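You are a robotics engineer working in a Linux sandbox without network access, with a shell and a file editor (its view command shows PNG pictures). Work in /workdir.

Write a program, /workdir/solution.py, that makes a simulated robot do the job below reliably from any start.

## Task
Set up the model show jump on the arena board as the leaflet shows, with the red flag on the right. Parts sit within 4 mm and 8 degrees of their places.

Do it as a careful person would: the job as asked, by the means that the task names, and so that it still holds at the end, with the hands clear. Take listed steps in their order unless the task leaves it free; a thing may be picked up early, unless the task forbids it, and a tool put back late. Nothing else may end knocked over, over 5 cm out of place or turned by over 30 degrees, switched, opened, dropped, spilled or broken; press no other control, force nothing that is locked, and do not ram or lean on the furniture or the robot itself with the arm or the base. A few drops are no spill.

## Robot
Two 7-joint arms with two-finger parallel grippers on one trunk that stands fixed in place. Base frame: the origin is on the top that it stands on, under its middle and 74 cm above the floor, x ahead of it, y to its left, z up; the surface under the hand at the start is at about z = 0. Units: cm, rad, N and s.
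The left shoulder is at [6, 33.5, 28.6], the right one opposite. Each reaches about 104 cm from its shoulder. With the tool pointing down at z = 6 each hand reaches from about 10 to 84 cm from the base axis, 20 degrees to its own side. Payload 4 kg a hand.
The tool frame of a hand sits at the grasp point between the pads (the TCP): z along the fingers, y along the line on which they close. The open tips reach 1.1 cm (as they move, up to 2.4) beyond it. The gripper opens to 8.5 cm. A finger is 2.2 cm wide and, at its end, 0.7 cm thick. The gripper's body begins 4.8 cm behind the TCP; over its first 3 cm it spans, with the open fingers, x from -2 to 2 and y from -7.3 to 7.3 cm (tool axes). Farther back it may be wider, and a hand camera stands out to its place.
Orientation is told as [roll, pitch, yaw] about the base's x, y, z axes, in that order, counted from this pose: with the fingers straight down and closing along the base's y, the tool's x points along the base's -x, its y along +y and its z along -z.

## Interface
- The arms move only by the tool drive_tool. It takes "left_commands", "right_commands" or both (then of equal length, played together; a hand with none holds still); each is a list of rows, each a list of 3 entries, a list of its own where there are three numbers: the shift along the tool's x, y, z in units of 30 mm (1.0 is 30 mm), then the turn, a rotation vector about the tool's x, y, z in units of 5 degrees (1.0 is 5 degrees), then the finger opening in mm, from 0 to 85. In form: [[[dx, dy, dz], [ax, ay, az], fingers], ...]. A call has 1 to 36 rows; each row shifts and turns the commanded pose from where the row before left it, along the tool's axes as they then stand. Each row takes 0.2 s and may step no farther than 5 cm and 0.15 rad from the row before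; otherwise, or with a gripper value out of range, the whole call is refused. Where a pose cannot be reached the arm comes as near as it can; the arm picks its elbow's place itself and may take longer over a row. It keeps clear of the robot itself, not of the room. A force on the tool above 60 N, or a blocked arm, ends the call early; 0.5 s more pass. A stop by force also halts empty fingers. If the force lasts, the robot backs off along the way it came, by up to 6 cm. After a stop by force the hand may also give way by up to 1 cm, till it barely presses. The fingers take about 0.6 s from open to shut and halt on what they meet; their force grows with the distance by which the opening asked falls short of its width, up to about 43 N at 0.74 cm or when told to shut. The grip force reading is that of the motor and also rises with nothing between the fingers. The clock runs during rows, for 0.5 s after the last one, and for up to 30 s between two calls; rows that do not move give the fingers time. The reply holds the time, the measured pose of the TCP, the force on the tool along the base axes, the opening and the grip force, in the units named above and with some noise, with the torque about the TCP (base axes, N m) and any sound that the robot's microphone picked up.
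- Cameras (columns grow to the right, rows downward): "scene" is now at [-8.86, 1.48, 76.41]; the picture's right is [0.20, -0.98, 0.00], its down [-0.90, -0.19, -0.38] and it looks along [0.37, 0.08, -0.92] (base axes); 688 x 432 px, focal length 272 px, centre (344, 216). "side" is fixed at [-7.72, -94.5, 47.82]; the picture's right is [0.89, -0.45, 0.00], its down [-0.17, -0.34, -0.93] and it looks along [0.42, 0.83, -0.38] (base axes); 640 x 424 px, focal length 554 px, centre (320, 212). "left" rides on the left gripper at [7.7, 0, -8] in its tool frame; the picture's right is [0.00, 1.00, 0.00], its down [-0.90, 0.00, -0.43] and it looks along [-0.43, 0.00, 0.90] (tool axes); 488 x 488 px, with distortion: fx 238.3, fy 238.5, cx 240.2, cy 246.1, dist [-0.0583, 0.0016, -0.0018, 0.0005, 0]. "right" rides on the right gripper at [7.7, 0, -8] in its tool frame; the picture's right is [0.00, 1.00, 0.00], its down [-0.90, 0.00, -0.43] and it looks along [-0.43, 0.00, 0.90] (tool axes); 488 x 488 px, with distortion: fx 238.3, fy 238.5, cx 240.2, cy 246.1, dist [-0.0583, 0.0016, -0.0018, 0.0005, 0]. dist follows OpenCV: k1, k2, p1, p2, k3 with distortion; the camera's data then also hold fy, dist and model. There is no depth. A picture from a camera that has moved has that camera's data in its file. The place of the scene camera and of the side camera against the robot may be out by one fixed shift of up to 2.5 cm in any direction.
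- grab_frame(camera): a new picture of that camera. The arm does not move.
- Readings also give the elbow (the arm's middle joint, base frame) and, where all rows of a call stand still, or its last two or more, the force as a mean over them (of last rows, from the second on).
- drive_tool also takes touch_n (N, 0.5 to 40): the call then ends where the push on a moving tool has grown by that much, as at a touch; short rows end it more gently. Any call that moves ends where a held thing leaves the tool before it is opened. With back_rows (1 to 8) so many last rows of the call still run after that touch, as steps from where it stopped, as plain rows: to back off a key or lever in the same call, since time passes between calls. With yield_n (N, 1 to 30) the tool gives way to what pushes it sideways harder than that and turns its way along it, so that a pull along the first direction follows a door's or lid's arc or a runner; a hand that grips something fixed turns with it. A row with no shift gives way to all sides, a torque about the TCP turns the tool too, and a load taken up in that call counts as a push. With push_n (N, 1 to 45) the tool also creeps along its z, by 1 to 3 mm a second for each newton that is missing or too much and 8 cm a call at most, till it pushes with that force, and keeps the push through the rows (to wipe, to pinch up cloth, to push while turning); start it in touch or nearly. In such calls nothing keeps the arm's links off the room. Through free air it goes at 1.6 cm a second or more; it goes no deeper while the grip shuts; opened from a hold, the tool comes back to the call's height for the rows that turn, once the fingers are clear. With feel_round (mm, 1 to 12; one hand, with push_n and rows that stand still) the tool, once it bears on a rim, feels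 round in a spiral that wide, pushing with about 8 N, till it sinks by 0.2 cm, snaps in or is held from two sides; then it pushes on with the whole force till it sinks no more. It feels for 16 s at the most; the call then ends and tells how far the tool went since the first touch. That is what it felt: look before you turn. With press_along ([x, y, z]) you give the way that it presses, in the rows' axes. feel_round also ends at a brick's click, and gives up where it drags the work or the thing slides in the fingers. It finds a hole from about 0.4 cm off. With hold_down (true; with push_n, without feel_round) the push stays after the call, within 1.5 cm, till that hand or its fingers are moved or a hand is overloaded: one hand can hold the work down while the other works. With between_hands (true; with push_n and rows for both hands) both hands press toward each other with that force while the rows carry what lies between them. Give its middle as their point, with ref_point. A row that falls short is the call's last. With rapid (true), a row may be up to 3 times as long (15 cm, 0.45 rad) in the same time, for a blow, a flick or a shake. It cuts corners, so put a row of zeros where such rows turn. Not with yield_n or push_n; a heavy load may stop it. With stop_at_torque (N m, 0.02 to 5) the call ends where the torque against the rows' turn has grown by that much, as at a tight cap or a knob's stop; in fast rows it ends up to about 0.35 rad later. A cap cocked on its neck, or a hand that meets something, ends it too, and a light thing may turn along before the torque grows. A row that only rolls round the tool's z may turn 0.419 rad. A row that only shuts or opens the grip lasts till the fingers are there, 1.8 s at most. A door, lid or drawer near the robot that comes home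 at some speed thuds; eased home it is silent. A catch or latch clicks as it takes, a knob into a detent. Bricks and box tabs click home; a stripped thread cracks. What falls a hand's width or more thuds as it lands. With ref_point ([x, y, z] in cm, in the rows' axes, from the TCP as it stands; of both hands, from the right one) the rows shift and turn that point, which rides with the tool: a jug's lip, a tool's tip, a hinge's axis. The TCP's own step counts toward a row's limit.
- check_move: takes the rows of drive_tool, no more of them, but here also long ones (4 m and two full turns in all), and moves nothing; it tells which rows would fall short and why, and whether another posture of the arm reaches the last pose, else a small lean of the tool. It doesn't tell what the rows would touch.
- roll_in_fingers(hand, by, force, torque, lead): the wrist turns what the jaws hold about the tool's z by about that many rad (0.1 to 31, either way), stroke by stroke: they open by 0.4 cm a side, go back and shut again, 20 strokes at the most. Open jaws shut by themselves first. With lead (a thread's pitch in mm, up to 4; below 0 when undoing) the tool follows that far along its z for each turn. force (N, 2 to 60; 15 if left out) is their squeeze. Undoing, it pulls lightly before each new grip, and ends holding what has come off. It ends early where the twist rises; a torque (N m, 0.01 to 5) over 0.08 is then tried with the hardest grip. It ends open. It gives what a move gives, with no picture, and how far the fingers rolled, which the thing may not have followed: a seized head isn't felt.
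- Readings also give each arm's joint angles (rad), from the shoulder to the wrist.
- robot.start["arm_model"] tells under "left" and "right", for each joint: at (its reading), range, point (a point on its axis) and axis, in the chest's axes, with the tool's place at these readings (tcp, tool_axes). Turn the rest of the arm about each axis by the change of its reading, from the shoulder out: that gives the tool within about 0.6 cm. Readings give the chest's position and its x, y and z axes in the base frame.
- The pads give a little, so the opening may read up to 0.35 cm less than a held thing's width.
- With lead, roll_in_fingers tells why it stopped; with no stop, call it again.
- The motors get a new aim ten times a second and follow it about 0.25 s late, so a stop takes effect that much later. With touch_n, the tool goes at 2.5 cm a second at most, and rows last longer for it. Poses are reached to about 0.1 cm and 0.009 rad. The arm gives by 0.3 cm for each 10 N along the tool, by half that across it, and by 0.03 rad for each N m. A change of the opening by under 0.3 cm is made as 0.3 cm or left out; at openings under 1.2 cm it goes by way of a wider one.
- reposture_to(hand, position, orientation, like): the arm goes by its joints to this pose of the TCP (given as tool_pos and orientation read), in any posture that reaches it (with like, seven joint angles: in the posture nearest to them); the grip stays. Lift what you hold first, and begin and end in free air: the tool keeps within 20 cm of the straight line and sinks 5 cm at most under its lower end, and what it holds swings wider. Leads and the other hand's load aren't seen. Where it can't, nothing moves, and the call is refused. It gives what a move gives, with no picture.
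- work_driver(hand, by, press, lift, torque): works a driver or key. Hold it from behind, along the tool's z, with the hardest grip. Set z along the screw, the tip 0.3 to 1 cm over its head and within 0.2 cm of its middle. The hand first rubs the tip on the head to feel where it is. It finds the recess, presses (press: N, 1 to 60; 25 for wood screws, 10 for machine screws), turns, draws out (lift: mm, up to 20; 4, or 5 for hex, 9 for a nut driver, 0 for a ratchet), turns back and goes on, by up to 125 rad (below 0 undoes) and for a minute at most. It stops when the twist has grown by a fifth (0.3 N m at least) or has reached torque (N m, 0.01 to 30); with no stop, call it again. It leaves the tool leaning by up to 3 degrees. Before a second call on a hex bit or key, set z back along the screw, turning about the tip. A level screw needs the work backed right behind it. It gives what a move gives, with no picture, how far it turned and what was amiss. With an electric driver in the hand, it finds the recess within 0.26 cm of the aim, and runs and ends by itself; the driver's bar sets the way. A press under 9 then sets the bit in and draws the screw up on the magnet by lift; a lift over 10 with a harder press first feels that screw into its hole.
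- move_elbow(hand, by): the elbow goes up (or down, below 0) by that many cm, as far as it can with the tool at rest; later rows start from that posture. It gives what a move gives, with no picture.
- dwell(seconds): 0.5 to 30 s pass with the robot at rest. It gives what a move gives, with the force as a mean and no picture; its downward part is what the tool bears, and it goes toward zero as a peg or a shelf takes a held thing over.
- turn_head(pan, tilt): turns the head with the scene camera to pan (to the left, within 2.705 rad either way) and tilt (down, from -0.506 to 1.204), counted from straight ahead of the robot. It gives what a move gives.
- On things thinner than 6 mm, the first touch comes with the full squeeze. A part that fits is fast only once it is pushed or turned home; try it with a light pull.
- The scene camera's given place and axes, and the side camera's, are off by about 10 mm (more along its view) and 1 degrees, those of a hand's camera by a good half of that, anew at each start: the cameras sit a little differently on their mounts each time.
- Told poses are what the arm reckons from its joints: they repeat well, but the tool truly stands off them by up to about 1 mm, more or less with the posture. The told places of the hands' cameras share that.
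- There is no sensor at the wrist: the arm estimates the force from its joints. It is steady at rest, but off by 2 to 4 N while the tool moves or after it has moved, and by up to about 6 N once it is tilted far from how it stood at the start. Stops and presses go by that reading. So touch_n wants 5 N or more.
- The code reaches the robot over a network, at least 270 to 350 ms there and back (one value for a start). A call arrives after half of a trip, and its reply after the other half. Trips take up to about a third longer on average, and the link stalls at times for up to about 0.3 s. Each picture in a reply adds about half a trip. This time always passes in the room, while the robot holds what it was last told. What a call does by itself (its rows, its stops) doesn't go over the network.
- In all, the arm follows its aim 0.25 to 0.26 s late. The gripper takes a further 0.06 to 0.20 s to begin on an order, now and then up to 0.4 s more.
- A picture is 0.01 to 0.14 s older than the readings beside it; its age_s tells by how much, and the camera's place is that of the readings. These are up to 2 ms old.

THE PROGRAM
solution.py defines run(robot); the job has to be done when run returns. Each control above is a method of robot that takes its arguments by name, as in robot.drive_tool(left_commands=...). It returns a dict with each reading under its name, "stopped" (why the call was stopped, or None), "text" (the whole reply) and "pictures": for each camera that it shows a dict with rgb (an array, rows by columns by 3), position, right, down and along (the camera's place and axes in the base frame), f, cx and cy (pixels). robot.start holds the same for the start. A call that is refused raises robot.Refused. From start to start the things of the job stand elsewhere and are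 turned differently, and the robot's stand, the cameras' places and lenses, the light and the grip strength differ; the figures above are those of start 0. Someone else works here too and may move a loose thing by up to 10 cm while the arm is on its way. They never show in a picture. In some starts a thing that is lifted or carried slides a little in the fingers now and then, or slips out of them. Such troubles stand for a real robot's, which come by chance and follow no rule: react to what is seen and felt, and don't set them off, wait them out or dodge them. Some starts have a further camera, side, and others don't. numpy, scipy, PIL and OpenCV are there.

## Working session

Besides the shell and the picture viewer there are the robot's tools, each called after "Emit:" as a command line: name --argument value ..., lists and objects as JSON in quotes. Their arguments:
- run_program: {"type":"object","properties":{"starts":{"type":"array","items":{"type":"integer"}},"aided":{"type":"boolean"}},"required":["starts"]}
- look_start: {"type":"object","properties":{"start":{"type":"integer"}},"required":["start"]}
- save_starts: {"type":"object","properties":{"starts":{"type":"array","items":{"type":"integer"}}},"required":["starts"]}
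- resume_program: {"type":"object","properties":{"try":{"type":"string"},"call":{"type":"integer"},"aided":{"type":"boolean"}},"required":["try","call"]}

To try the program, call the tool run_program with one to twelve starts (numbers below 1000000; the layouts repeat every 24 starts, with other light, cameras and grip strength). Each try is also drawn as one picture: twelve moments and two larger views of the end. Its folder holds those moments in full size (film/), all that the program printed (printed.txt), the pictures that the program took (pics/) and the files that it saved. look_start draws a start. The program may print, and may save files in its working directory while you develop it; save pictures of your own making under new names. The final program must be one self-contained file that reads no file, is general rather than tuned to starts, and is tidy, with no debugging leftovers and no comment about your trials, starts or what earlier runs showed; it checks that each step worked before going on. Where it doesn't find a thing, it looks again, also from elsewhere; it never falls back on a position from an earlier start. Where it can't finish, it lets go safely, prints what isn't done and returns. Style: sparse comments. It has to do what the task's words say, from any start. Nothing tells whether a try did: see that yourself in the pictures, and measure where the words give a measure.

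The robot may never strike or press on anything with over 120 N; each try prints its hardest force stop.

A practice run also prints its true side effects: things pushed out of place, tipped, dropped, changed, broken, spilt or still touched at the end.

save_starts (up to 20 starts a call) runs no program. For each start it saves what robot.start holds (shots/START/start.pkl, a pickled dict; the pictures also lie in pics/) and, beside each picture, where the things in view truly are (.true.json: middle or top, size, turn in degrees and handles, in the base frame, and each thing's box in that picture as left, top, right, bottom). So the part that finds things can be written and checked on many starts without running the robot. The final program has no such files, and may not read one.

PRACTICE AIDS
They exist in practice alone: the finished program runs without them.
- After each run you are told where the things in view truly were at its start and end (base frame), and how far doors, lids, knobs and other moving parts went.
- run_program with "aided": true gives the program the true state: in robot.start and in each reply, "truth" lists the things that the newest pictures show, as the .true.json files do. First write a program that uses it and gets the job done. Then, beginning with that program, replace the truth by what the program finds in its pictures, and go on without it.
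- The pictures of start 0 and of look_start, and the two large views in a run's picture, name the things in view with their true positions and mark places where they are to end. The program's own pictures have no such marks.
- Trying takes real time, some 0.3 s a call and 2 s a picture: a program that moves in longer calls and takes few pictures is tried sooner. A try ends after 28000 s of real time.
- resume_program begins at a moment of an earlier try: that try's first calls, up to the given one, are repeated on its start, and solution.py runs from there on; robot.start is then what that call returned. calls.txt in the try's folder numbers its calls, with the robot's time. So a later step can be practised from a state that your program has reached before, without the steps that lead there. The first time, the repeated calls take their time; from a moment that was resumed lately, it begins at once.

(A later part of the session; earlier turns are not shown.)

```bash
cd /workdir && cat src/10_*.py src/20_*.py src/30_*.py
```

```text
"""Builds the model show jump on the arena board, in the leaflet's order. Units: cm, rad, N."""
import itertools
from types import SimpleNamespace

import cv2
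import numpy as np
from scipy.optimize import least_squares
from scipy.spatial.transform import Rotation

X, Y, Z = np.eye(3)
DOWN = np.diag([-1.0, 1.0, -1.0])
HANDS = ('left', 'right')
rad = np.radians


class Trouble(Exception):
    """A step didn't work; the caller may look again and retry."""


class Unfound(Exception):
    """A part is nowhere to be seen."""


# ---------------------------------------------------------------- geometry

def pose(p=(0, 0, 0), R=np.eye(3)):
    T = np.eye(4)
    T[:3, :3], T[:3, 3] = R, p
    return T


def spin(vector):
    return Rotation.from_rotvec(vector).as_matrix()


def flat(x, y, z=0.0, yaw=0.0):
    return pose((x, y, z), spin(Z * yaw))


def inv(T):
    return pose(-T[:3, :3].T @ T[:3, 3], T[:3, :3].T)


def shifted(T, by):
    return pose(T[:3, 3] + by, T[:3, :3])


def place(T, points):
    return np.asarray(points, float) @ T[:3, :3].T + T[:3, 3]


def rotvec(R):
    return Rotation.from_matrix(R).as_rotvec()


def angle(A, B):
    return np.linalg.norm(rotvec(A[:3, :3].T @ B[:3, :3]))


def apart(A, B):
    return np.linalg.norm(A[:3, 3] - B[:3, 3])


def heading(T):
    return np.arctan2(T[1, 0], T[0, 0])


def unit(v):
    return v / np.maximum(np.linalg.norm(v, axis=-1, keepdims=True), 1e-12)


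def between(A, B, t):
    turn = rotvec(A[:3, :3].T @ B[:3, :3])
    return pose(A[:3, 3] + t * (B[:3, 3] - A[:3, 3]), A[:3, :3] @ spin(turn * t))


CORNERS = np.array(list(itertools.product((-1.0, 1.0), repeat=3)))


class Solid:
    """A union of boxes, each with a centre, axes and half sizes."""

    def __init__(self, c, R, h):
        self.c, self.R, self.h = c, R, h

    def __add__(self, other):
        return join([self, other])

    def at(self, T):
        return Solid(place(T, self.c), T[:3, :3] @ self.R, self.h)

    def grown(self, by):
        return Solid(self.c, self.R, self.h + by)

    def first(self):
        return Solid(self.c[:1], self.R[:1], self.h[:1])

    def corners(self):
        return self.c[:, None] + np.einsum('kij,knj->kni', self.R, CORNERS * self.h[:, None])

    def local(self, points):
        return np.einsum('nki,kij->nkj', points[:, None] - self.c, self.R)

    def holds(self, points):
        return (np.abs(self.local(points)) <= self.h).all(2).any(1)

    def distance(self, points):
        return np.linalg.norm(np.maximum(np.abs(self.local(points)) - self.h, 0), axis=2).min(1)

    def hides(self, eye, points, slack=0.04):
        """Whether the sight line from the eye to each point passes through a box."""
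        start = self.local(eye[None])
        way = self.local(points) - start
        way[np.abs(way) < 1e-9] = 1e-9
        a, b = (-self.h - start) / way, (self.h - start) / way
        enter, leave = np.minimum(a, b).max(2), np.maximum(a, b).min(2)
        depth = np.minimum(leave, 1) - np.maximum(enter, 0)
        return (depth * np.linalg.norm(points - eye, axis=1)[:, None] > slack).any(1)

    def gap(self, other, far=6.0):
        """A lower bound on the distance to another solid; below 0 where they overlap."""
        d = other.c - self.c[:, None]
        reach = np.linalg.norm(self.h, axis=1)[:, None] + np.linalg.norm(other.h, axis=1)
        i, j = np.nonzero(np.linalg.norm(d, axis=2) < reach + far)
        if not len(i):
            return far
        A, B = self.R[i].transpose(0, 2, 1), other.R[j].transpose(0, 2, 1)
        axes = np.concatenate([A, B, np.cross(A[:, :, None], B[:, None]).reshape(-1, 9, 3)], 1)
        axes = unit(axes)
        gaps = (np.abs(axes @ d[i, j][..., None]) - np.abs(axes @ self.R[i]) @ self.h[i][..., None]
                - np.abs(axes @ other.R[j]) @ other.h[j][..., None])[..., 0]
        gaps[np.linalg.norm(axes, axis=2) < 0.5] = -np.inf
        return min(far, gaps.max(1).min())


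def join(solids):
    return Solid(*(np.concatenate([getattr(s, key) for s in solids]) for key in 'cRh'))


def box(x, y, z):
    """A box from its spans; a single number is a width about 0."""
    spans = np.array([(-s / 2, s / 2) if np.isscalar(s) else sorted(s) for s in (x, y, z)], float)
    return Solid(spans.mean(1)[None], np.eye(3)[None], np.ptp(spans, axis=1)[None] / 2)


def beam(a, b, width, depth=None, side=X):
    a, b = np.asarray(a, float), np.asarray(b, float)
    z = unit(b - a)
    y = np.cross(z, side)
    y = unit(y if np.linalg.norm(y) > 1e-3 else np.cross(z, Y))
    return box(width, depth or width, np.linalg.norm(b - a)).at(
        pose((a + b) / 2, np.column_stack([np.cross(y, z), y, z])))


def drum(radius, z, x=0.0, y=0.0):
    return join([box(2 * radius, 0.83 * radius, z).at(flat(x, y, 0, k * np.pi / 4)) for k in range(4)])


def rod(a, b, radius):
    along = beam(a, b, 1)
    return drum(radius, 2 * along.h[0, 2] + 1.6 * radius).at(pose(along.c[0], along.R[0]))


# ---------------------------------------------------------------- the robot's shape and reach

def tip_reach(opening):
    """How far the finger tips stand beyond the TCP at an opening."""
    return np.sqrt(5.715 ** 2 - (opening / 2 - 0.59) ** 2) - 3.30


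def finger_solid(opening):
    tip, inner, boxes = tip_reach(opening), opening / 2, []
    for s in (1, -1):
        boxes += [box(2.2, (s * inner, s * (inner + 0.7)), (tip - 3.75, tip)),
                  box(2.0, (s * (inner + 0.6), s * (inner + 1.35)), (tip - 4.2, tip - 0.4)),
                  box(2.9, (s * (inner + 0.05), s * (inner + 3.0)), (tip - 5.6, tip - 3.9)),
                  beam((0, s * (inner + 2.5), tip - 4.5),
                       (0, s * (5.5 + 0.13 * opening), -6.8 - 0.2 * opening), 3.2, 1.6),
                  beam((0, s * (inner + 0.7), tip - 5.2), (0, s * 1.3, -8.6), 3.9, 1.3)]
    return join(boxes)


PALM = box(4.0, 5.0, (-6.5, -4.8)) + box(4.2, 11.0, (-9.6, -6.3))
HAND_BODY = join([PALM, drum(3.8, (-22.0, -8.8)), box((-5.7, -3.0), 3.4, (-11.9, -8.1)),
                  box((3.5, 6.8), 1.8, (-12.7, -10.0)), box((6.3, 10.0), 3.0, (-11.7, -7.9)),
                  box((3.0, 8.3), 9.6, (-16.8, -14.3))])
TRUNK = join([drum(5.1, (0, 5.5)), drum(3.8, (5.5, 9.5)), box((-7, 7.6), 5.2, (9.0, 11.7)),
              drum(3.8, (9.0, 13.0), x=-8.0), beam((0, 0, 11), (-16.2, 0, 78), 3.4, 4.4)])
LINK_RADII = np.array([5.2, 5.0, 4.1])


def hand_solid(opening):
    return finger_solid(opening) + HAND_BODY


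def turns(axis, angles):
    return Rotation.from_rotvec(np.outer(angles, axis)).as_matrix()


class Kinematics:
    """One arm's joints, from the model that the robot gives."""

    def __init__(self, model, chest):
        self.at, self.range = np.array(model['at']), np.array(model['range'])
        self.points = place(chest, model['point'])
        self.axes = unit(np.array(model['axis']) @ chest[:3, :3].T)
        axes = Rotation.from_matrix(np.array(model['tool_axes']).T).as_matrix()
        self.tool = chest @ pose(model['tcp'], axes)
        tool, points, axes = (a[0] for a in self.chain(np.zeros((1, 7))))
        self.signs = np.sign(axes[np.arange(7), [2, 1, 2, 1, 2, 1, 2]])
        self.shoulder = np.append(points[0, :2], points[1, 2])
        self.lengths = np.diff(np.append(points[[1, 3, 5], 2], tool[2, 3]))
        self.upright = tool[:3, :3]
        self.base = drum(4.9, (0, 34.0), *self.shoulder[:2])

    def chain(self, q):
        """Tool poses, joint points and joint axes for rows of joint angles."""
        R, p = np.tile(np.eye(3), (len(q), 1, 1)), np.zeros((len(q), 3))
        points, axes = [], []
        for i in range(7):
            points.append(R @ self.points[i] + p)
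            axes.append(R @ self.axes[i])
            R = R @ turns(self.axes[i], q[:, i] - self.at[i])
            p = points[i] - R @ self.points[i]
        T = np.tile(np.eye(4), (len(q), 1, 1))
        T[:, :3, :3], T[:, :3, 3] = R @ self.tool[:3, :3], R @ self.tool[:3, 3] + p
        return T, np.stack(points, 1), np.stack(axes, 1)

    def solve(self, T, swing):
        """Elbow-up joint angles for tool poses, the third joint at swing; and the room to the limits."""
        T = np.reshape(T, (-1, 4, 4))
        swing = np.broadcast_to(swing, len(T)) * self.signs[2]
        upper, fore, hand = self.lengths
        w = T[:, :3, 3] - hand * T[:, :3, 2] - self.shoulder
        bend = np.arccos(np.clip(((w * w).sum(1) - upper ** 2 - fore ** 2) / (2 * upper * fore), -0.95, 0.999))
        vx, vy = fore * np.sin(bend) * np.cos(swing), fore * np.sin(bend) * np.sin(swing)
        out = np.sqrt(np.maximum(w[:, 0] ** 2 + w[:, 1] ** 2 - vy ** 2, 1.0))
        pitch = np.arctan2(out, w[:, 2]) - np.arctan2(vx, upper + fore * np.cos(bend))
        yaw = np.arctan2(w[:, 1], w[:, 0]) - np.arctan2(vy, out)
        R = turns(Z, yaw) @ turns(Y, pitch) @ turns(Z, swing) @ turns(Y, bend)
        W = R.transpose(0, 2, 1) @ T[:, :3, :3] @ self.upright.T
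        q = self.signs * np.column_stack([yaw, pitch, swing, bend, np.arctan2(W[:, 1, 2], W[:, 0, 2]),
                                          np.arccos(np.clip(W[:, 2, 2], -1, 1)),
                                          np.arctan2(W[:, 2, 1], -W[:, 2, 0])])
        for _ in range(6):
            q, miss = self.approach(q, T, [0, 1, 3, 4, 5, 6])
        q = (q + np.pi) % (2 * np.pi) - np.pi
        return q, np.where(miss < 0.1, self.room(q), -1.0)

    def approach(self, q, T, free):
        """One step of the free joints toward the poses, by the least motion; and the miss before it."""
        now, points, axes = self.chain(q)
        miss = np.hstack([T[:, :3, 3] - now[:, :3, 3], 30 * rotvec(T[:, :3, :3] @ now[:, :3, :3].transpose(0, 2, 1))])
        J = np.concatenate([np.cross(axes, now[:, None, :3, 3] - points), 30 * axes], 2)[:, free]
        step = np.zeros_like(q)
        step[:, free] = np.linalg.solve(J @ J.transpose(0, 2, 1) + 0.1 * np.eye(len(free)), J @ miss[..., None])[..., 0]
        return q + np.clip(step, -0.3, 0.3), np.linalg.norm(miss, axis=1)

    def follow(self, q, poses):
        """The joint angles with which the arm tracks a row of poses."""
        rows = [q[None]]
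        for T in poses:
            q = rows[-1]
            for _ in range(3):
                q, _ = self.approach(q, T[None], list(range(7)))
            rows.append(q)
        return np.vstack(rows)[1:]

    def room(self, q):
        room = np.minimum(q - self.range[:, 0], self.range[:, 1] - q)
        room[:, 3] = np.minimum(2.5 * (self.range[3, 1] - q[:, 3]), q[:, 3] - 0.25)
        return room.min(1)

    def bones(self, q):
        """For rows of joint angles: the shoulder, the elbow, the wrist and the hand's flange."""
        tool, points, _ = self.chain(q)
        return np.concatenate([points[:, [1, 3, 5]], (tool[:, :3, 3] - 21 * tool[:, :3, 2])[:, None]], 1)

    def links(self, q):
        ends = self.bones(q[None])[0]
        return join([rod(a, b, radius) for a, b, radius in zip(ends, ends[1:], LINK_RADII)])


# ---------------------------------------------------------------- pictures and edge fitting

def nudge(x):
    return pose(x[:3], spin(x[3:6]))


class View:
    """A picture with its camera: told is the pose as given, T the pose as calibrated."""

    def __init__(self, picture, mount=np.eye(4)):
        axes = np.column_stack([picture[key] for key in ('right', 'down', 'along')])
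        self.told = pose(picture['position'], Rotation.from_matrix(axes).as_matrix())
        self.T = self.told @ mount
        self.f = np.array([picture['f'], picture.get('fy', picture['f'])], float)
        self.centre = np.array([picture['cx'], picture['cy']], float)
        self.dist = np.array(picture.get('dist', np.zeros(5)), float)
        self.rgb = np.ascontiguousarray(picture['rgb'][..., :3], dtype=np.float32)
        self.size = np.array(self.rgb.shape[1::-1])
        self.tone = cv2.GaussianBlur(self.rgb, (0, 0), 0.6)
        self.robot = None

    @property
    def eye(self):
        return self.T[:3, 3]

    def pixels(self, p):
        """Pixels of points given in the camera's frame."""
        k1, k2, p1, p2, k3 = self.dist
        depth = np.maximum(p[..., 2], 0.1 * np.hypot(p[..., 0], p[..., 1]) + 1e-3)
        x, y = p[..., 0] / depth, p[..., 1] / depth
        r = np.minimum(x * x + y * y, 3.0)
        scale = 1 + r * (k1 + r * (k2 + r * k3))
        return np.stack([x * scale + 2 * p1 * x * y + p2 * (r + 2 * x * x),
                         y * scale + p1 * (r + 2 * y * y) + 2 * p2 * x * y], -1) * self.f + self.centre

    def project(self, points):
        return self.pixels(place(inv(self.T), points))

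    def inside(self, uv, border=2):
        return ((uv > border) & (uv < self.size - 1 - border)).all(-1)

    def on_level(self, uv, z):
        """Where the sight lines of pixels meet the level z."""
        K = np.array([[self.f[0], 0, self.centre[0]], [0, self.f[1], self.centre[1]], [0, 0, 1]])
        xy = cv2.undistortPoints(np.reshape(uv, (-1, 1, 2)).astype(float), K, self.dist)[:, 0]
        way = np.column_stack([xy, np.ones(len(xy))]) @ self.T[:3, :3].T
        return self.eye + way * (z - self.eye[2]) / np.minimum(way[:, 2:], -1e-3)

    def sample(self, image, uv):
        uv = np.asarray(uv, np.float32)
        grid = uv.reshape(len(uv), -1, 2)
        out = cv2.remap(image, grid[..., 0], grid[..., 1], cv2.INTER_LINEAR, borderMode=cv2.BORDER_REPLICATE)
        return out.reshape(uv.shape[:-1] + image.shape[2:])


def outline(x, y, z):
    """The four sides of a level rectangle."""
    c = box(x, y, (z, z)).corners()[0, [0, 2, 6, 4]]
    return np.stack([c, np.roll(c, -1, 0)], 1)


def box_lines(solid):
    pairs = [(i, i + k) for i in range(8) for k in (1, 2, 4) if not i & k]
    return solid.corners()[:, pairs].reshape(-1, 2, 3)


class Shape:
    """What a thing looks like: its solid, points on its creases and paint lines, and round rods."""

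    def __init__(self, solid, step, creased=None, lines=(), rods=()):
        self.solid, self.step, self.rods = solid, step, rods
        p, t = self.spread(box_lines(solid if creased is None else creased))
        side = unit(np.cross(t, np.where(np.abs(t[:, 2:]) > 0.9, X, Z)))
        other = np.cross(t, side)
        filled = sum(solid.holds(p + 0.02 * (a * side + b * other)).astype(int)
                     for a in (1, -1) for b in (1, -1))
        p, t = p[filled % 2 == 1], t[filled % 2 == 1]
        if len(lines):
            p, t = (np.vstack(both) for both in zip((p, t), self.spread(np.array(lines, float))))
        self.points, self.tangents = p, t

    def spread(self, lines):
        p, t = [np.zeros((0, 3))], [np.zeros((0, 3))]
        for a, b in lines:
            length = np.linalg.norm(b - a)
            n = max(1, int(length / self.step))
            p.append(a + np.outer((np.arange(n) + 1) / (n + 1), b - a))
            t.append(np.tile((b - a) / length, (n, 1)))
        return np.vstack(p), np.vstack(t)

    def edges(self, eye):
        """Edge points and their directions that show from an eye in the thing's own frame."""
        lines = []
        for a, b, radius in self.rods:
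            a, b = np.array(a, float), np.array(b, float)
            side = radius * unit(np.cross(b - a, eye - a))
            lines += [(a + side, b + side), (a - side, b - side)]
        p, t = self.spread(lines)
        p, t = np.vstack([self.points, p]), np.vstack([self.tangents, t])
        shows = ~self.solid.hides(eye, p)
        return p[shows], t[shows]


def shown_edges(view, shape, M, blocks):
    """Edge points of a shape at M in the camera's frame, with their pixels and normals."""
    p, t = shape.edges(inv(M)[:3, 3])
    seen = place(M, p)
    uv = view.pixels(seen)
    along = view.pixels(place(M, p + 0.05 * t)) - uv
    keep = view.inside(uv, 4) & (seen[:, 2] > 2)
    keep &= np.linalg.norm(along, axis=1) * seen[:, 2] > 0.01 * view.f[0]
    if blocks is not None and keep.any():
        keep[keep] = ~blocks.hides(np.zeros(3), seen[keep])
    return p[keep], uv[keep], unit(along[keep])[:, ::-1] * [1, -1]


def match_edges(view, shape, M, blocks, reach):
    """Finds the picture's edge across each model edge point, within about reach pixels."""
    p, uv, normal = shown_edges(view, shape, M, blocks)
    if not len(p):
        return SimpleNamespace(p=p, uv=uv, normal=normal, weight=np.zeros(0), off=np.zeros(0), strength=np.zeros(0))
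    along = normal[:, ::-1] * [1, -1]
    steps = np.arange(-2 * np.ceil(reach) - 4, 2 * np.ceil(reach) + 5) / 2
    line = uv[:, None] + steps[:, None] * normal[:, None]
    profile = sum(view.sample(view.tone, line + k * along[:, None]) for k in (-1.2, 0, 1.2)) / 3
    slope = np.linalg.norm(profile[:, 2:] - profile[:, :-2], axis=2)
    slope *= 10 / np.sqrt(profile.mean((1, 2)) + 15)[:, None]
    before, here, after, steps = slope[:, :-2], slope[:, 1:-1], slope[:, 2:], steps[2:-2]
    merit = np.sqrt(here) * ((here >= before) & (here > after)) * np.exp(-(steps / reach) ** 2)
    rows, best = np.arange(len(p)), merit.argmax(1)
    a, b, c = before[rows, best], here[rows, best], after[rows, best]
    off = steps[best] + np.clip(0.25 * (a - c) / np.minimum(a - 2 * b + c, -1e-6), -0.5, 0.5)
    strength = np.where(merit[rows, best] > 0, b, 0)
    weight = np.clip((strength - 4) / 14, 0, 1)
    if reach < 3:
        d = uv[None] - uv[:, None]
        across = np.abs((d * normal[:, None]).sum(2))
        crowd = (np.abs((d * along[:, None]).sum(2)) < 4) & (across > 0.3) & (across < 2.8)
        weight = weight * np.where((crowd & (np.abs(normal @ normal.T) > 0.9)).any(1), 0.15, 1)
    return SimpleNamespace(p=p, uv=uv + off[:, None] * normal, normal=normal, weight=weight, off=off,
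                           strength=strength)


def fit_edges(sights, poses, sigma, reaches):
    """Fits parameters x, with spread sigma about 0, so that the shapes' edges meet the pictures'.

    Each sight is (view, shape, blocking solid or None); poses(x) gives each one's pose in its camera.
    """
    sigma = np.asarray(sigma, float)
    sights = [(v, s, None if b is None else b.at(inv(v.T))) for v, s, b in sights]
    x, H = np.zeros(len(sigma)), np.eye(len(sigma))
    for reach in reaches:
        found = [match_edges(v, s, M, b, reach) for (v, s, b), M in zip(sights, poses(x * sigma))]
        weight = np.concatenate([m.weight for m in found])

        def miss(x):
            return np.concatenate([((v.pixels(place(M, m.p)) - m.uv) * m.normal).sum(1)
                                   for (v, _, _), M, m in zip(sights, poses(x * sigma), found)])

        r = miss(x)
        J = np.column_stack([(miss(x + 1e-4 * e) - r) / 1e-4 for e in np.eye(len(x))])
        step = np.zeros(len(x))
        for _ in range(5):
            w = weight / (1 + ((r + J @ step) / (0.3 * reach)) ** 2) ** 2 / max(1, reach / 2)
            H = J.T @ (w[:, None] * J) + np.eye(len(x))
            step = -np.linalg.solve(H, J.T @ (w * r) + x)
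        x += step
    hits = [(np.abs(m.off) < 0.9) * np.clip((m.strength - 4) / 6, 0, 1) for m in found]
    return SimpleNamespace(x=x * sigma, spread=np.sqrt(np.diag(np.linalg.inv(H))) * sigma, found=found,
                           count=[len(h) for h in hits], score=[h.sum() / max(len(h), 8) for h in hits])
```

```bash
cd /workdir && cat src/40_*.py src/50_*.py
```

```text
# ---------------------------------------------------------------- the things of the job

BOARD_TOP, SOCKET_FLOOR, RECESS_FLOOR, RACK_FLOOR, CRADLE_FLOOR = 1.8, 0.6, 1.5, 0.5, 1.2
SOCKET_X, SOCKET_Y, PLANTER_X, PLANTER_Y = 13.5, {'short': 0.0, 'tall': 6.2}, 5.0, -5.5
SHOULDER, POST_TOP = {'short': 7.5, 'tall': 10.5}, {'short': 12.2, 'tall': 16.2}
POLE_ON_CUP, FLAG_DEPTH = 0.9, 1.4
COLOURS = ('red', 'green', 'blue', 'white', 'black', 'board', 'bench', 'wood', 'other')
QUARTERS = [flat(0, 0, 0, k * np.pi / 2) for k in range(4)]
UPRIGHT, OVERTURNED = [np.eye(3)], [spin(X * np.pi)]
ON_FACE, ON_END = ([spin(axis * s * np.pi / 2) for s in (1, -1)] for axis in (X, Y))


def grip(at, across, width, depth, cost=0.0):
    """Pads on both sides of a point; the tips pass it by depth."""
    return SimpleNamespace(at=np.array(at, float), across=across, width=width, depth=depth, cost=cost)


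class Kind:
    """A sort of thing. Marks are coloured patches to spot it by; alike are the turns that leave it the same."""

    def __init__(self, name, shape, coats, step, marks=(), rests=UPRIGHT, grips=(), alike=QUARTERS[:1],
                 levels=(), bulk=None):
        self.name, self.shape, self.marks = name, shape, marks
        self.rests, self.grips, self.alike, self.levels = rests, grips, alike, list(levels)
        self.solid = shape.solid if bulk is None else bulk
        self.corners = self.solid.corners().reshape(-1, 3)
        self.middle = (self.corners.min(0) + self.corners.max(0)) / 2
        self.radius = np.linalg.norm(self.corners - self.middle, axis=1).max()
        self.paint(coats, step)

    def paint(self, coats, step):
        """Points on the first coat's surface with their outward areas and colours; later coats cover earlier."""
        points, areas = [], []
        body = coats[0][1]
        for c, R, h in zip(body.c, body.R, body.h):
            counts = np.ceil(2 * h / step).astype(int)
            for axis, side in itertools.product(range(3), (1, -1)):
                spans = [[side] if k == axis else (2 * np.arange(n) + 1) / n - 1 for k, n in enumerate(counts)]
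                face = np.array(list(itertools.product(*spans))) * h @ R.T + c
                points.append(face)
                areas.append(np.tile(side * R[:, axis] * 4 * h.prod() / h[axis] / len(face), (len(face), 1)))
        points, areas = np.vstack(points), np.vstack(areas)
        bare = ~body.holds(points + 0.02 * unit(areas))
        if len(self.rests) == 1 and not self.grips:
            bare &= unit(areas)[:, 2] > 0.3
        self.points, self.areas = points[bare], areas[bare]
        self.colours = np.zeros(bare.sum(), int)
        for colour, solid in coats:
            self.colours[solid.grown(0.01).holds(self.points)] = COLOURS.index(colour)

    def resting(self, R, level):
        """Its pose when turned by R and lying on a level, with its middle over the origin."""
        return pose(np.append(-(R @ self.middle)[:2], level - (self.corners @ R[2]).min()), R)


def make_board():
    sockets = [(s * SOCKET_X, y, 0) for s in (1, -1) for y in SOCKET_Y.values()]
    lines = [outline(33, 18, BOARD_TOP), outline(18.16, 2.36, BOARD_TOP)]
    lines += [outline(2.09, 2.09, BOARD_TOP) + at for at in sockets]
    lines += [outline(6.16, 2.36, BOARD_TOP) + (s * PLANTER_X, PLANTER_Y, 0) for s in (1, -1)]
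    solid = box(33, 18, (0, BOARD_TOP))
    return Kind('board', Shape(solid, 0.45, box(1, 1, (0.5, 1)), np.vstack(lines)),
                [('bench', box(39, 24, (0, BOARD_TOP))), ('board', solid)], 3.0)


def make_leaflet():
    upright = pose(R=spin(X * rad(60)))
    sheet = box(42.3, (0, 30.3), (-0.3, 0)).at(upright)
    shape = Shape(sheet, 1.0, box(1, 1, 0.1).at(pose(sheet.c[0], sheet.R[0])), place(upright, outline(42.3, (0, 30.3), 0)))
    return Kind('leaflet', shape, [('white', sheet)], 10.0, bulk=sheet + box(42.3, (0, 17), (0, 0.5)))


def make_wall():
    solid = box(18, 2.2, (0, 5))
    grips = [grip((x, 0, 3.4), Y, 2.2, 0.9, 0.12 * abs(x)) for x in (0, 3, -3, 6, -6)]
    grips += [grip((x, 0, 2.5), Z, 5.0, 0.8, 1 + 0.1 * abs(x)) for x in (0, 4, -4, 7, -7)]
    return Kind('wall', Shape(solid, 0.4), [('red', solid), ('white', box(19, 3, (4.7, 6)))], 0.75,
                [('white', (0, 0, 5)), ('red', (0, 0, 2.5))], UPRIGHT + ON_FACE[:1] + ON_END[:1] + OVERTURNED,
                grips, QUARTERS[::2])


def make_planter():
    solid = box(6, 2.2, (0, 2.03))
    return Kind('planter', Shape(solid, 0.25), [('green', solid), ('other', box(5.2, 1.4, (1.9, 3)))], 0.6,
                [('green', (0, 0, 1.3))], UPRIGHT + ON_FACE[:1] + ON_END[:1] + OVERTURNED,
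                [grip((0, 0, 1.2), X, 6.0, 0.6), grip((0, 0, 1.2), Y, 2.2, 0.6, 0.5)], QUARTERS[::2],
                bulk=solid + box(5.6, 1.8, (2, 3.1)))


def make_standard(size, colour):
    shoulder, top = SHOULDER[size], POST_TOP[size]
    solid = box(2, 2, (0, shoulder - 0.03)) + box(1.4, 1.4, (shoulder - 0.5, top - 0.2))
    panel = np.array([(1, -0.55, 2.35), (1, 0.55, 2.35), (1, 0.55, shoulder - 1.03), (1, -0.55, shoulder - 1.03)])
    lines = np.vstack([place(T, np.stack([panel, np.roll(panel, -1, 0)], 1)) for T in QUARTERS])
    panels = join([box(2.1, 1.1, (2.35, shoulder - 1)).at(T) for T in QUARTERS[:2]])
    shown = box(2, 2, (1.2, shoulder)) + box(1.4, 1.4, (shoulder - 0.5, top - 0.1))
    grips = [grip((0, 0, top - 1.9), axis, 1.4, 1.1) for axis in (X, Y)]
    grips += [grip((0, 0, shoulder - 1.6), axis, 2.0, 0.7, 1.0) for axis in (X, Y)]
    return Kind(size + ' standard', Shape(solid, 0.25, lines=lines), [('white', shown), (colour, panels)], 0.66,
                [(colour, (0, 0, shoulder / 2 + 0.7))], UPRIGHT + ON_FACE[:1], grips, QUARTERS, [RACK_FLOOR],
                bulk=solid + box(1.2, 1.2, (top - 1, top)))


def make_cup():
    sleeve = [box((0.775, 1.09), 2.18, (0, 1.6)).at(T) for T in QUARTERS]
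    cradle = [box((1, 3.2), (s * 0.7, s * 0.93), (0, 1.35)) for s in (1, -1)] + [box((1, 3.2), 1.86, (0, 0.3))]
    bulk = box(2.18, 2.18, (0, 1.6)) + box((1, 3.2), 1.86, (0, 1.35))
    return Kind('cup', Shape(join(sleeve + cradle), 0.2), [('black', bulk)], 0.45, [('black', (1.0, 0, 0.8))],
                UPRIGHT + ON_FACE + ON_END + OVERTURNED,
                [grip((1.055, 0, 0.8), X, 4.29, 0.55), grip((0, 0, 0.8), Y, 2.18, 0.55, 0.2)], bulk=bulk)


def make_pole(colour):
    core = box(24.5, 0.84, 0.84)
    rings = [[(x, 0.6 * np.cos(a), 0.6 * np.sin(a)), (x, 0.6 * np.cos(a + 0.4), 0.6 * np.sin(a + 0.4))]
             for x in np.arange(8) * 3.5 - 12.25 for a in np.arange(0, 6.2, 0.4)]
    stripes = join([box(3.5, 2, 2).at(flat(x, 0)) for x in (-7, 0, 7)])
    shape = Shape(core, 0.4, box(1, 0.1, 0.1), rings, [((-12.25, 0, 0), (12.25, 0, 0), 0.6)])
    grips = [grip((x, 0, 0), Y, 1.2, 0.75, 0.3 * abs(x)) for x in (0, 2.5, -2.5, 5, -5)]
    return Kind(colour + ' pole', shape, [(colour, core), ('white', stripes)], 0.7,
                [(colour, (3.5, 0, 0)), (colour, (10.5, 0, 0))], UPRIGHT, grips, QUARTERS[::2], [CRADLE_FLOOR],
                bulk=box(24.5, 1.2, 1.2))


def make_flag(colour):
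    cap = box(2.09, 2.09, (0, 1.68))
    cloth = [box((0, x), 0.1, (4.8 - h, 4.8 + h)) for x, h in ((1.0, 0.8), (2.2, 0.3))]
    hem = [[(0.2, 0, 6.02), (3.0, 0, 4.76)], [(0.3, 0, 3.7), (3.0, 0, 4.72)]]
    shape = Shape(cap, 0.2, lines=hem, rods=[((0, 0, 1.7), (0, 0, 3.7), 0.175)])
    bulk = join([cap, box(0.4, 0.4, (1, 6)), box((0, 1.5), 0.2, (3.6, 6)), box((1.5, 3), 0.2, (4.1, 5.4))])
    return Kind(colour + ' flag', shape, [(colour, join([cap, box(0.25, 0.25, (1, 6))] + cloth))], 0.55,
                [(colour, (0.2, 0, 1.8))], UPRIGHT + ON_FACE + ON_END[1:],
                [grip((0, 0, 0.9), Y, 2.09, 0.6), grip((0, 0, 0.9), X, 2.09, 0.6, 0.5)], bulk=bulk)


BOARD, LEAFLET = make_board(), make_leaflet()
WALL, PLANTER, CUP = make_wall(), make_planter(), make_cup()
STANDARD = {'short': make_standard('short', 'red'), 'tall': make_standard('tall', 'blue')}
POLE = {'short': make_pole('red'), 'tall': make_pole('blue')}
FLAG = {1: make_flag('red'), -1: make_flag('white')}
KIT = {WALL: 1, PLANTER: 2, STANDARD['short']: 2, STANDARD['tall']: 2, CUP: 4,
       POLE['short']: 1, POLE['tall']: 1, FLAG[1]: 1, FLAG[-1]: 1}


# ---------------------------------------------------------------- spotting things by colour and shape

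def ramp(x, low, high):
    return np.clip((x - low) / (high - low), 0, 1)


def colour_maps(view, board=None):
    """How well each pixel fits each of COLOURS, judged against the bench's wood."""
    log = np.log(cv2.GaussianBlur(view.rgb, (0, 0), 0.6) + 4)
    u, v, light = log[..., 0] - log[..., 1], log[..., 2] - log[..., 1], log[..., 1]
    wood = (u > 0.08) & (u < 0.42) & (v < -0.2) & (light > 4)
    if not wood.any():
        return np.zeros(wood.shape + (len(COLOURS),), np.float32)
    bench = wood if board is None else wood & ~silhouette(view, board)
    bench = bench if bench.sum() > 2000 else wood
    u, v = u - np.median(u[bench]), v - np.median(v[bench])
    near = [cv2.blur(cv2.blur(a.astype(np.float32), (61, 61)), (61, 61)) for a in (light * wood, wood)]
    light = light - (near[0] + 0.02 * np.median(light[wood])) / (near[1] + 0.02)
    grey = v - u
    red = ramp(u + 0.3 * v, 0.09, 0.19) * ramp(u, -0.02, 0.08)
    green = ramp(-u - v, 0.06, 0.2) * ramp(-u, 0.08, 0.18) * ramp(-light, 0, 0.2)
    blue = ramp(grey - 0.3 * light, 0.58, 0.76) * ramp(v, 0.3, 0.45)
    pale = ramp(grey + 0.25 * np.maximum(light, 0), 0.22, 0.36)
    white = pale * ramp(light, -0.5, -0.2)
    black = ramp(0.4 * ramp(grey, 0.1, 0.4) - light, 0.5, 0.8) * (1 - red) * (1 - green) * (1 - ramp(grey, 0.6, 0.8))
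    wood = (1 - red) * (1 - green) * (1 - pale) * (1 - black)
    board = ramp(-cv2.GaussianBlur(u + 0.25 * v, (0, 0), 1.2), 0.015, 0.04)
    return np.dstack([red, green, blue, white, black, wood * board, wood * (1 - board), wood, 1 - wood]).astype('f')


def silhouette(view, solid):
    mask = np.zeros(view.size[::-1], np.uint8)
    lines = place(inv(view.T), box_lines(solid)).reshape(-1, 12, 2, 3)
    t = np.linspace(0, 1, 12)[:, None, None, None]
    points = (lines[:, :, 0] * (1 - t) + lines[:, :, 1] * t).transpose(1, 0, 2, 3).reshape(len(lines), -1, 3)
    for p, uv in zip(points, view.pixels(points)):
        if (p[:, 2] > 0.5).sum() > 2:
            cv2.fillConvexPoly(mask, cv2.convexHull(np.rint(uv[p[:, 2] > 0.5]).astype(np.int32)), 1)
    return mask > 0


def agreement(view, kind, poses, colour=None):
    """For each pose, the pixels that the thing would fill, those in clear view and those of the right colour."""
    chosen = slice(None) if colour is None else kind.colours == colour
    M = (inv(view.T) @ np.reshape(poses, (-1, 4, 4))).astype('f')
    turn = M[:, :3, :3].transpose(0, 2, 1)
    p = kind.points[chosen].astype('f') @ turn + M[:, None, :3, 3]
    facing = -(kind.areas[chosen].astype('f') @ turn * p).sum(2)
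    area = np.maximum(facing, 0) * view.f[0] ** 2 / np.maximum(p[..., 2], 3) ** 3
    uv = view.pixels(p)
    u, v = np.rint(np.clip(uv, 0, view.size - 1)).astype(int).transpose(2, 0, 1)
    clear = area * (view.inside(uv) & view.clear[v, u] & (p[..., 2] > 3))
    return area.sum(1), clear.sum(1), (clear * view.colours[v, u, kind.colours[chosen]]).sum(1)


def merit(view, kind, poses):
    batches = [agreement(view, kind, poses[i:i + 1500]) for i in range(0, len(poses), 1500)]
    whole, clear, right = np.concatenate(batches, 1)
    return right - 0.45 * clear


def turned(poses, centres, moves):
    """Each pose after each level move (dx, dy, turn about its centre)."""
    R = turns(Z, moves[:, 2])
    T = np.tile(np.eye(4), (len(poses), len(moves), 1, 1))
    T[..., :3, :3] = R @ poses[:, None, :3, :3]
    T[..., :3, 3] = np.einsum('mij,nj->nmi', R, poses[:, :3, 3] - centres) + centres[:, None] + moves * [1, 1, 0]
    return T


def climb(view, kind, poses, keep, steps):
    """Slides and turns the best few unlike poses until their colours fit best."""
    starts, best = [], poses[np.argsort(-merit(view, kind, poses))[:300]]
    for T in best:
        if len(starts) < keep and all(unlike(kind, T, other, 1.5 * steps[0]) for other in starts):
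            starts.append(T)
    poses = np.array(starts)
    moves = np.array(list(itertools.product((0, -1, 1), repeat=3))) * [1, 1, 1.3 / max(kind.radius, 4)]
    for step in steps:
        tried = turned(poses, poses[:, :3, :3] @ kind.middle + poses[:, :3, 3], moves * step)
        merits = merit(view, kind, tried.reshape(-1, 4, 4)).reshape(len(poses), -1)
        poses = tried[np.arange(len(poses)), merits.argmax(1)]
    return poses, merits.max(1)


def unlike(kind, A, B, by):
    """Whether two poses put some corner of the thing farther apart than by."""
    corners = place(A, kind.corners)
    return all(np.abs(corners - place(B @ S, kind.corners)).max() > by for S in kind.alike)


def settle(view, kind, T, blocks, slack=1.0, lean=0.004, rise=0.1):
    """Fits a thing that rests near T to the picture's edges; gives its pose and how well it fits."""
    middle = place(T, kind.middle)
    scale = view.f[0] / np.linalg.norm(middle - view.eye)

    def moved(x):
        return pose(middle) @ nudge(x) @ pose(-middle) @ T

    sigma = [slack, slack, rise + 10 * lean, lean, lean, 1.5 * slack / max(kind.radius, 4)]
    reaches = np.maximum(np.array([0.7, 0.45, 0.3, 0.15, 0, 0]) * min(slack * scale, 14), [2.5, 2.5, 2, 2, 1.5, 1.5])
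    fit = fit_edges([(view, kind.shape, blocks)], lambda x: [inv(view.T) @ moved(x)], sigma, reaches)
    return moved(fit.x), fit.score[0]


def best_fit(view, kind, poses, blocks, slack, lean=0.004):
    """Of several rough poses, the one whose edges and colours fit best once settled."""
    fits = [settle(view, kind, T, blocks, slack, lean) for T in poses]
    merits = merit(view, kind, np.array([T for T, _ in fits]))
    best = np.argmax([edges + m / max(merits.max(), 1e-6) for (_, edges), m in zip(fits, merits)])
    return fits[best]


def looks_right(view, kind, T, shown):
    """Whether that share of the thing is in clear view, and each of its colours where it should be."""
    (whole,), (clear,), (right,) = agreement(view, kind, T)
    if clear < max(shown * whole, 25) or right < 0.66 * clear:
        return False
    parts = [agreement(view, kind, T, colour) for colour in set(kind.colours)]
    return all(good[0] > 0.4 * seen[0] - 3 for _, seen, good in parts)


def level_poses(xs, ys, yaws):
    moves = np.array(list(itertools.product(xs, ys, yaws)), float)
    return turned(np.eye(4)[None], np.zeros((1, 3)), moves)[0]


def bench_grid(step, reach=90):
    span = np.arange(-reach, reach + 1, step)
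    grid = np.array(list(itertools.product(span, span, [0.0])))
    return grid[(np.linalg.norm(grid, axis=1) < reach) & (grid[:, 0] > -30)]


def colour_at(view, points, colour):
    """A colour's fit at points; 0 where they are out of clear view."""
    p = place(inv(view.T), points)
    uv = view.pixels(p)
    u, v = np.moveaxis(np.rint(np.clip(uv, 0, view.size - 1)).astype(int), -1, 0)
    clear = view.inside(uv) & view.clear[v, u] & (p[..., 2] > 3)
    return clear if colour is None else clear * view.colours[v, u, COLOURS.index(colour)]


def find_board(view, blocks, rise=0.1, near=None):
    """The board, anywhere or near a pose; rise is the doubt about the camera's height."""
    grid = bench_grid(2.5, 70)
    grid = grid[colour_at(view, grid + BOARD_TOP * Z, 'board') > 0.3]
    if near is not None:
        grid = grid[np.linalg.norm(grid - near[:3, 3], axis=1) < 13]
    poses = [] if near is None else [near]
    if len(grid):
        tried = np.concatenate([pose(p) @ level_poses([0], [0], rad(np.arange(0, 180, 10))) for p in grid])
        tried, merits = climb(view, BOARD, tried, 3, (1.5, 1.5, 0.8, 0.5))
        poses += list(tried[merits > 0.7 * merits.max()])
    fits = [settle(view, BOARD, T @ S, blocks, 1.5, 0.004 + 0.008 * rise, rise) for T in poses for S in QUARTERS[::2]]
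    T, score = max(fits, key=lambda fit: fit[1], default=(None, 0))
    return T if score > 0.5 else None


def fit_mount(views, boards, known=None):
    """How a camera sits off its told pose, and the board's pose, from the board as each view shows it."""
    start = flat(*boards[-1][:2, 3], 0, heading(boards[-1])) if known is None else known
    sigma = np.array([1.0] * 3 + [0.015] * 3 + ([2, 2, 0.03, 0.05] if known is None else [1e-3] * 4))
    corners = BOARD.corners[1::2]

    def poses(x):
        return [inv(view.told @ nudge(x)) @ start @ flat(*x[6:]) for view in views]

    def miss(x):
        off = [place(M, corners) - place(inv(view.T) @ T, corners) for M, view, T in zip(poses(x), views, boards)]
        return np.append(np.ravel(off) / 0.1, x / sigma)

    x = least_squares(miss, np.zeros(10), loss='soft_l1', x_scale=sigma).x
    sights = [(view, BOARD.shape, view.robot) for view in views]
    fit = fit_edges(sights, lambda more: poses(x + more), sigma, [4, 3, 2, 2, 1.5])
    x = x + fit.x
    for view in views:
        view.T = view.told @ nudge(x)
    board = start @ flat(*x[6:])
    return nudge(x), flat(*board[:2, 3], 0, heading(board))


def best_border(view, poses, outer, inner):
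    """The pose with the most pairs of points that have bench wood at the outer and none at the inner."""
    counts = []
    for batch in np.array_split(poses, len(poses) // 3000 + 1):
        a, b = (points @ batch[:, :3, :3].transpose(0, 2, 1) + batch[:, None, :3, 3] for points in (outer, inner))
        counts.append((colour_at(view, a, 'wood') * colour_at(view, b, 'other') - colour_at(view, b, 'wood')).sum(1))
    counts = np.concatenate(counts)
    return poses[counts.argmax()], counts.max()


def find_house(view):
    """The house wall runs along the bench's far edge."""
    poses = level_poses([0], np.arange(30, 110, 1.0), [0])
    poses = np.concatenate([flat(0, 0, 0, rad(turn)) @ poses for turn in range(-170, -9)])
    line = np.outer(np.arange(-110, 111, 2.5), X)
    T, count = best_border(view, poses, line - 1.5 * Y, line + 1.5 * Y)
    return T if count > 6 else None


def find_leaflet(view, house, blocks):
    poses = house @ level_poses(np.arange(-80, 80, 1.5), np.arange(-42, -13, 1.5), rad(np.arange(-30, 31, 3)))
    up = LEAFLET.solid.R[0, :, 1]
    foot = np.outer(np.arange(-20, 21, 2.5), X)
    sides = [(s * 21.15 * X + t * up, s * 1.5 * X) for s in (1, -1) for t in np.arange(1, 14, 1.5)]
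    outer = np.vstack([foot - 2 * Y] + [p + out for p, out in sides])
    inner = np.vstack([foot + 1.2 * up] + [p - out for p, out in sides])
    T, count = best_border(view, poses, outer, inner)
    return settle(view, LEAFLET, settle(view, LEAFLET, T, blocks, 2.5)[0], blocks, 1.0)[0] if count > 8 else None


def spot_parts(view, kinds, levels, allowed, blocks, fallen=()):
    """Parts that account for coloured patches in clear view, as (kind, pose), the largest first."""
    found = []
    for colour in sorted({colour for kind in kinds for colour, _ in kind.marks}):
        mask = (view.colours[..., COLOURS.index(colour)] > 0.5) & view.clear
        _, _, stats, centres = cv2.connectedComponentsWithStats(mask.astype(np.uint8))
        for area, centre in zip(stats[1:, cv2.CC_STAT_AREA], centres[1:]):
            ground = view.on_level(centre, 2.0)[0]
            size = area * (np.linalg.norm(ground - view.eye) / view.f[0]) ** 2
            if area < 4 or not 0.25 < size < 400 or not allowed(ground):
                continue
            for kind in kinds:
                poses = patch_poses(view, kind, colour, centre, levels(ground), kind in fallen)
                if not len(poses):
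                    continue
                whole = agreement(view, kind, poses, COLOURS.index(colour))[0]
                poses = poses[(area < 1.8 * whole + 10) & (area > 0.03 * whole)]
                if len(poses):
                    keep = 10 if kind in fallen else 4
                    poses, merits = climb(view, kind, poses, keep, (1.4, 1.4, 0.7, 0.7, 0.35))
                    if looks_right(view, kind, poses[merits.argmax()], 0.4):
                        found.append((merits.max(), kind, poses[merits > 0.7 * merits.max()]))
    parts = []
    for _, kind, poses in sorted(found, key=lambda f: -f[0]):
        shown = 0.8 if kind.radius < 4 else 0.45
        poses = [T for T in poses if looks_right(view, kind, T, shown)]
        if poses:
            T, edges = best_fit(view, kind, poses + rivals(kind, poses[0]), blocks, 0.7)
            if edges > 0.4 and looks_right(view, kind, T, shown) and (kind.radius > 4 or alone(view, kind, T)):
                parts.append((kind, T))
                view.clear &= ~silhouette(view, kind.solid.at(T).grown(0.25))
    return parts


def alone(view, kind, T):
    """Whether bare wood lies round a small thing, so that it is no piece of a larger one."""
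    solid = kind.solid.at(T)
    ring = silhouette(view, solid.grown(1.3)) & ~silhouette(view, solid.grown(0.5))
    clear = ring & view.clear
    return clear.sum() > 0.6 * ring.sum() and view.colours[clear, COLOURS.index('other')].mean() < 0.16


def rivals(kind, T):
    """Poses that fill nearly the same outline."""
    middle = pose(place(T, kind.middle))
    turns_by = [np.pi] if kind is CUP else [np.pi / 6, np.pi / 3] if kind in STANDARD.values() and T[2, 2] > 0.9 else []
    return [middle @ flat(0, 0, 0, turn) @ inv(middle) @ T for turn in turns_by]


def patch_poses(view, kind, colour, pixel, levels, fallen):
    """Poses that would put one of a kind's marks at a pixel."""
    poses = [np.zeros((0, 4, 4))]
    yaws = np.arange(0, 2 * np.pi, min(0.39, 1.4 / kind.radius))
    for mark in (np.array(at, float) for c, at in kind.marks if c == colour):
        for R, level in itertools.product(kind.rests if fallen else UPRIGHT,
                                          levels + kind.levels if fallen else kind.levels or levels):
            T = kind.resting(R, level)
            at = place(T, mark)
            T = shifted(T, view.on_level(pixel, at[2])[0] - at)
            poses.append(turned(T[None], place(T, mark)[None], np.outer(yaws, Z))[0])
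    return np.concatenate(poses)
```

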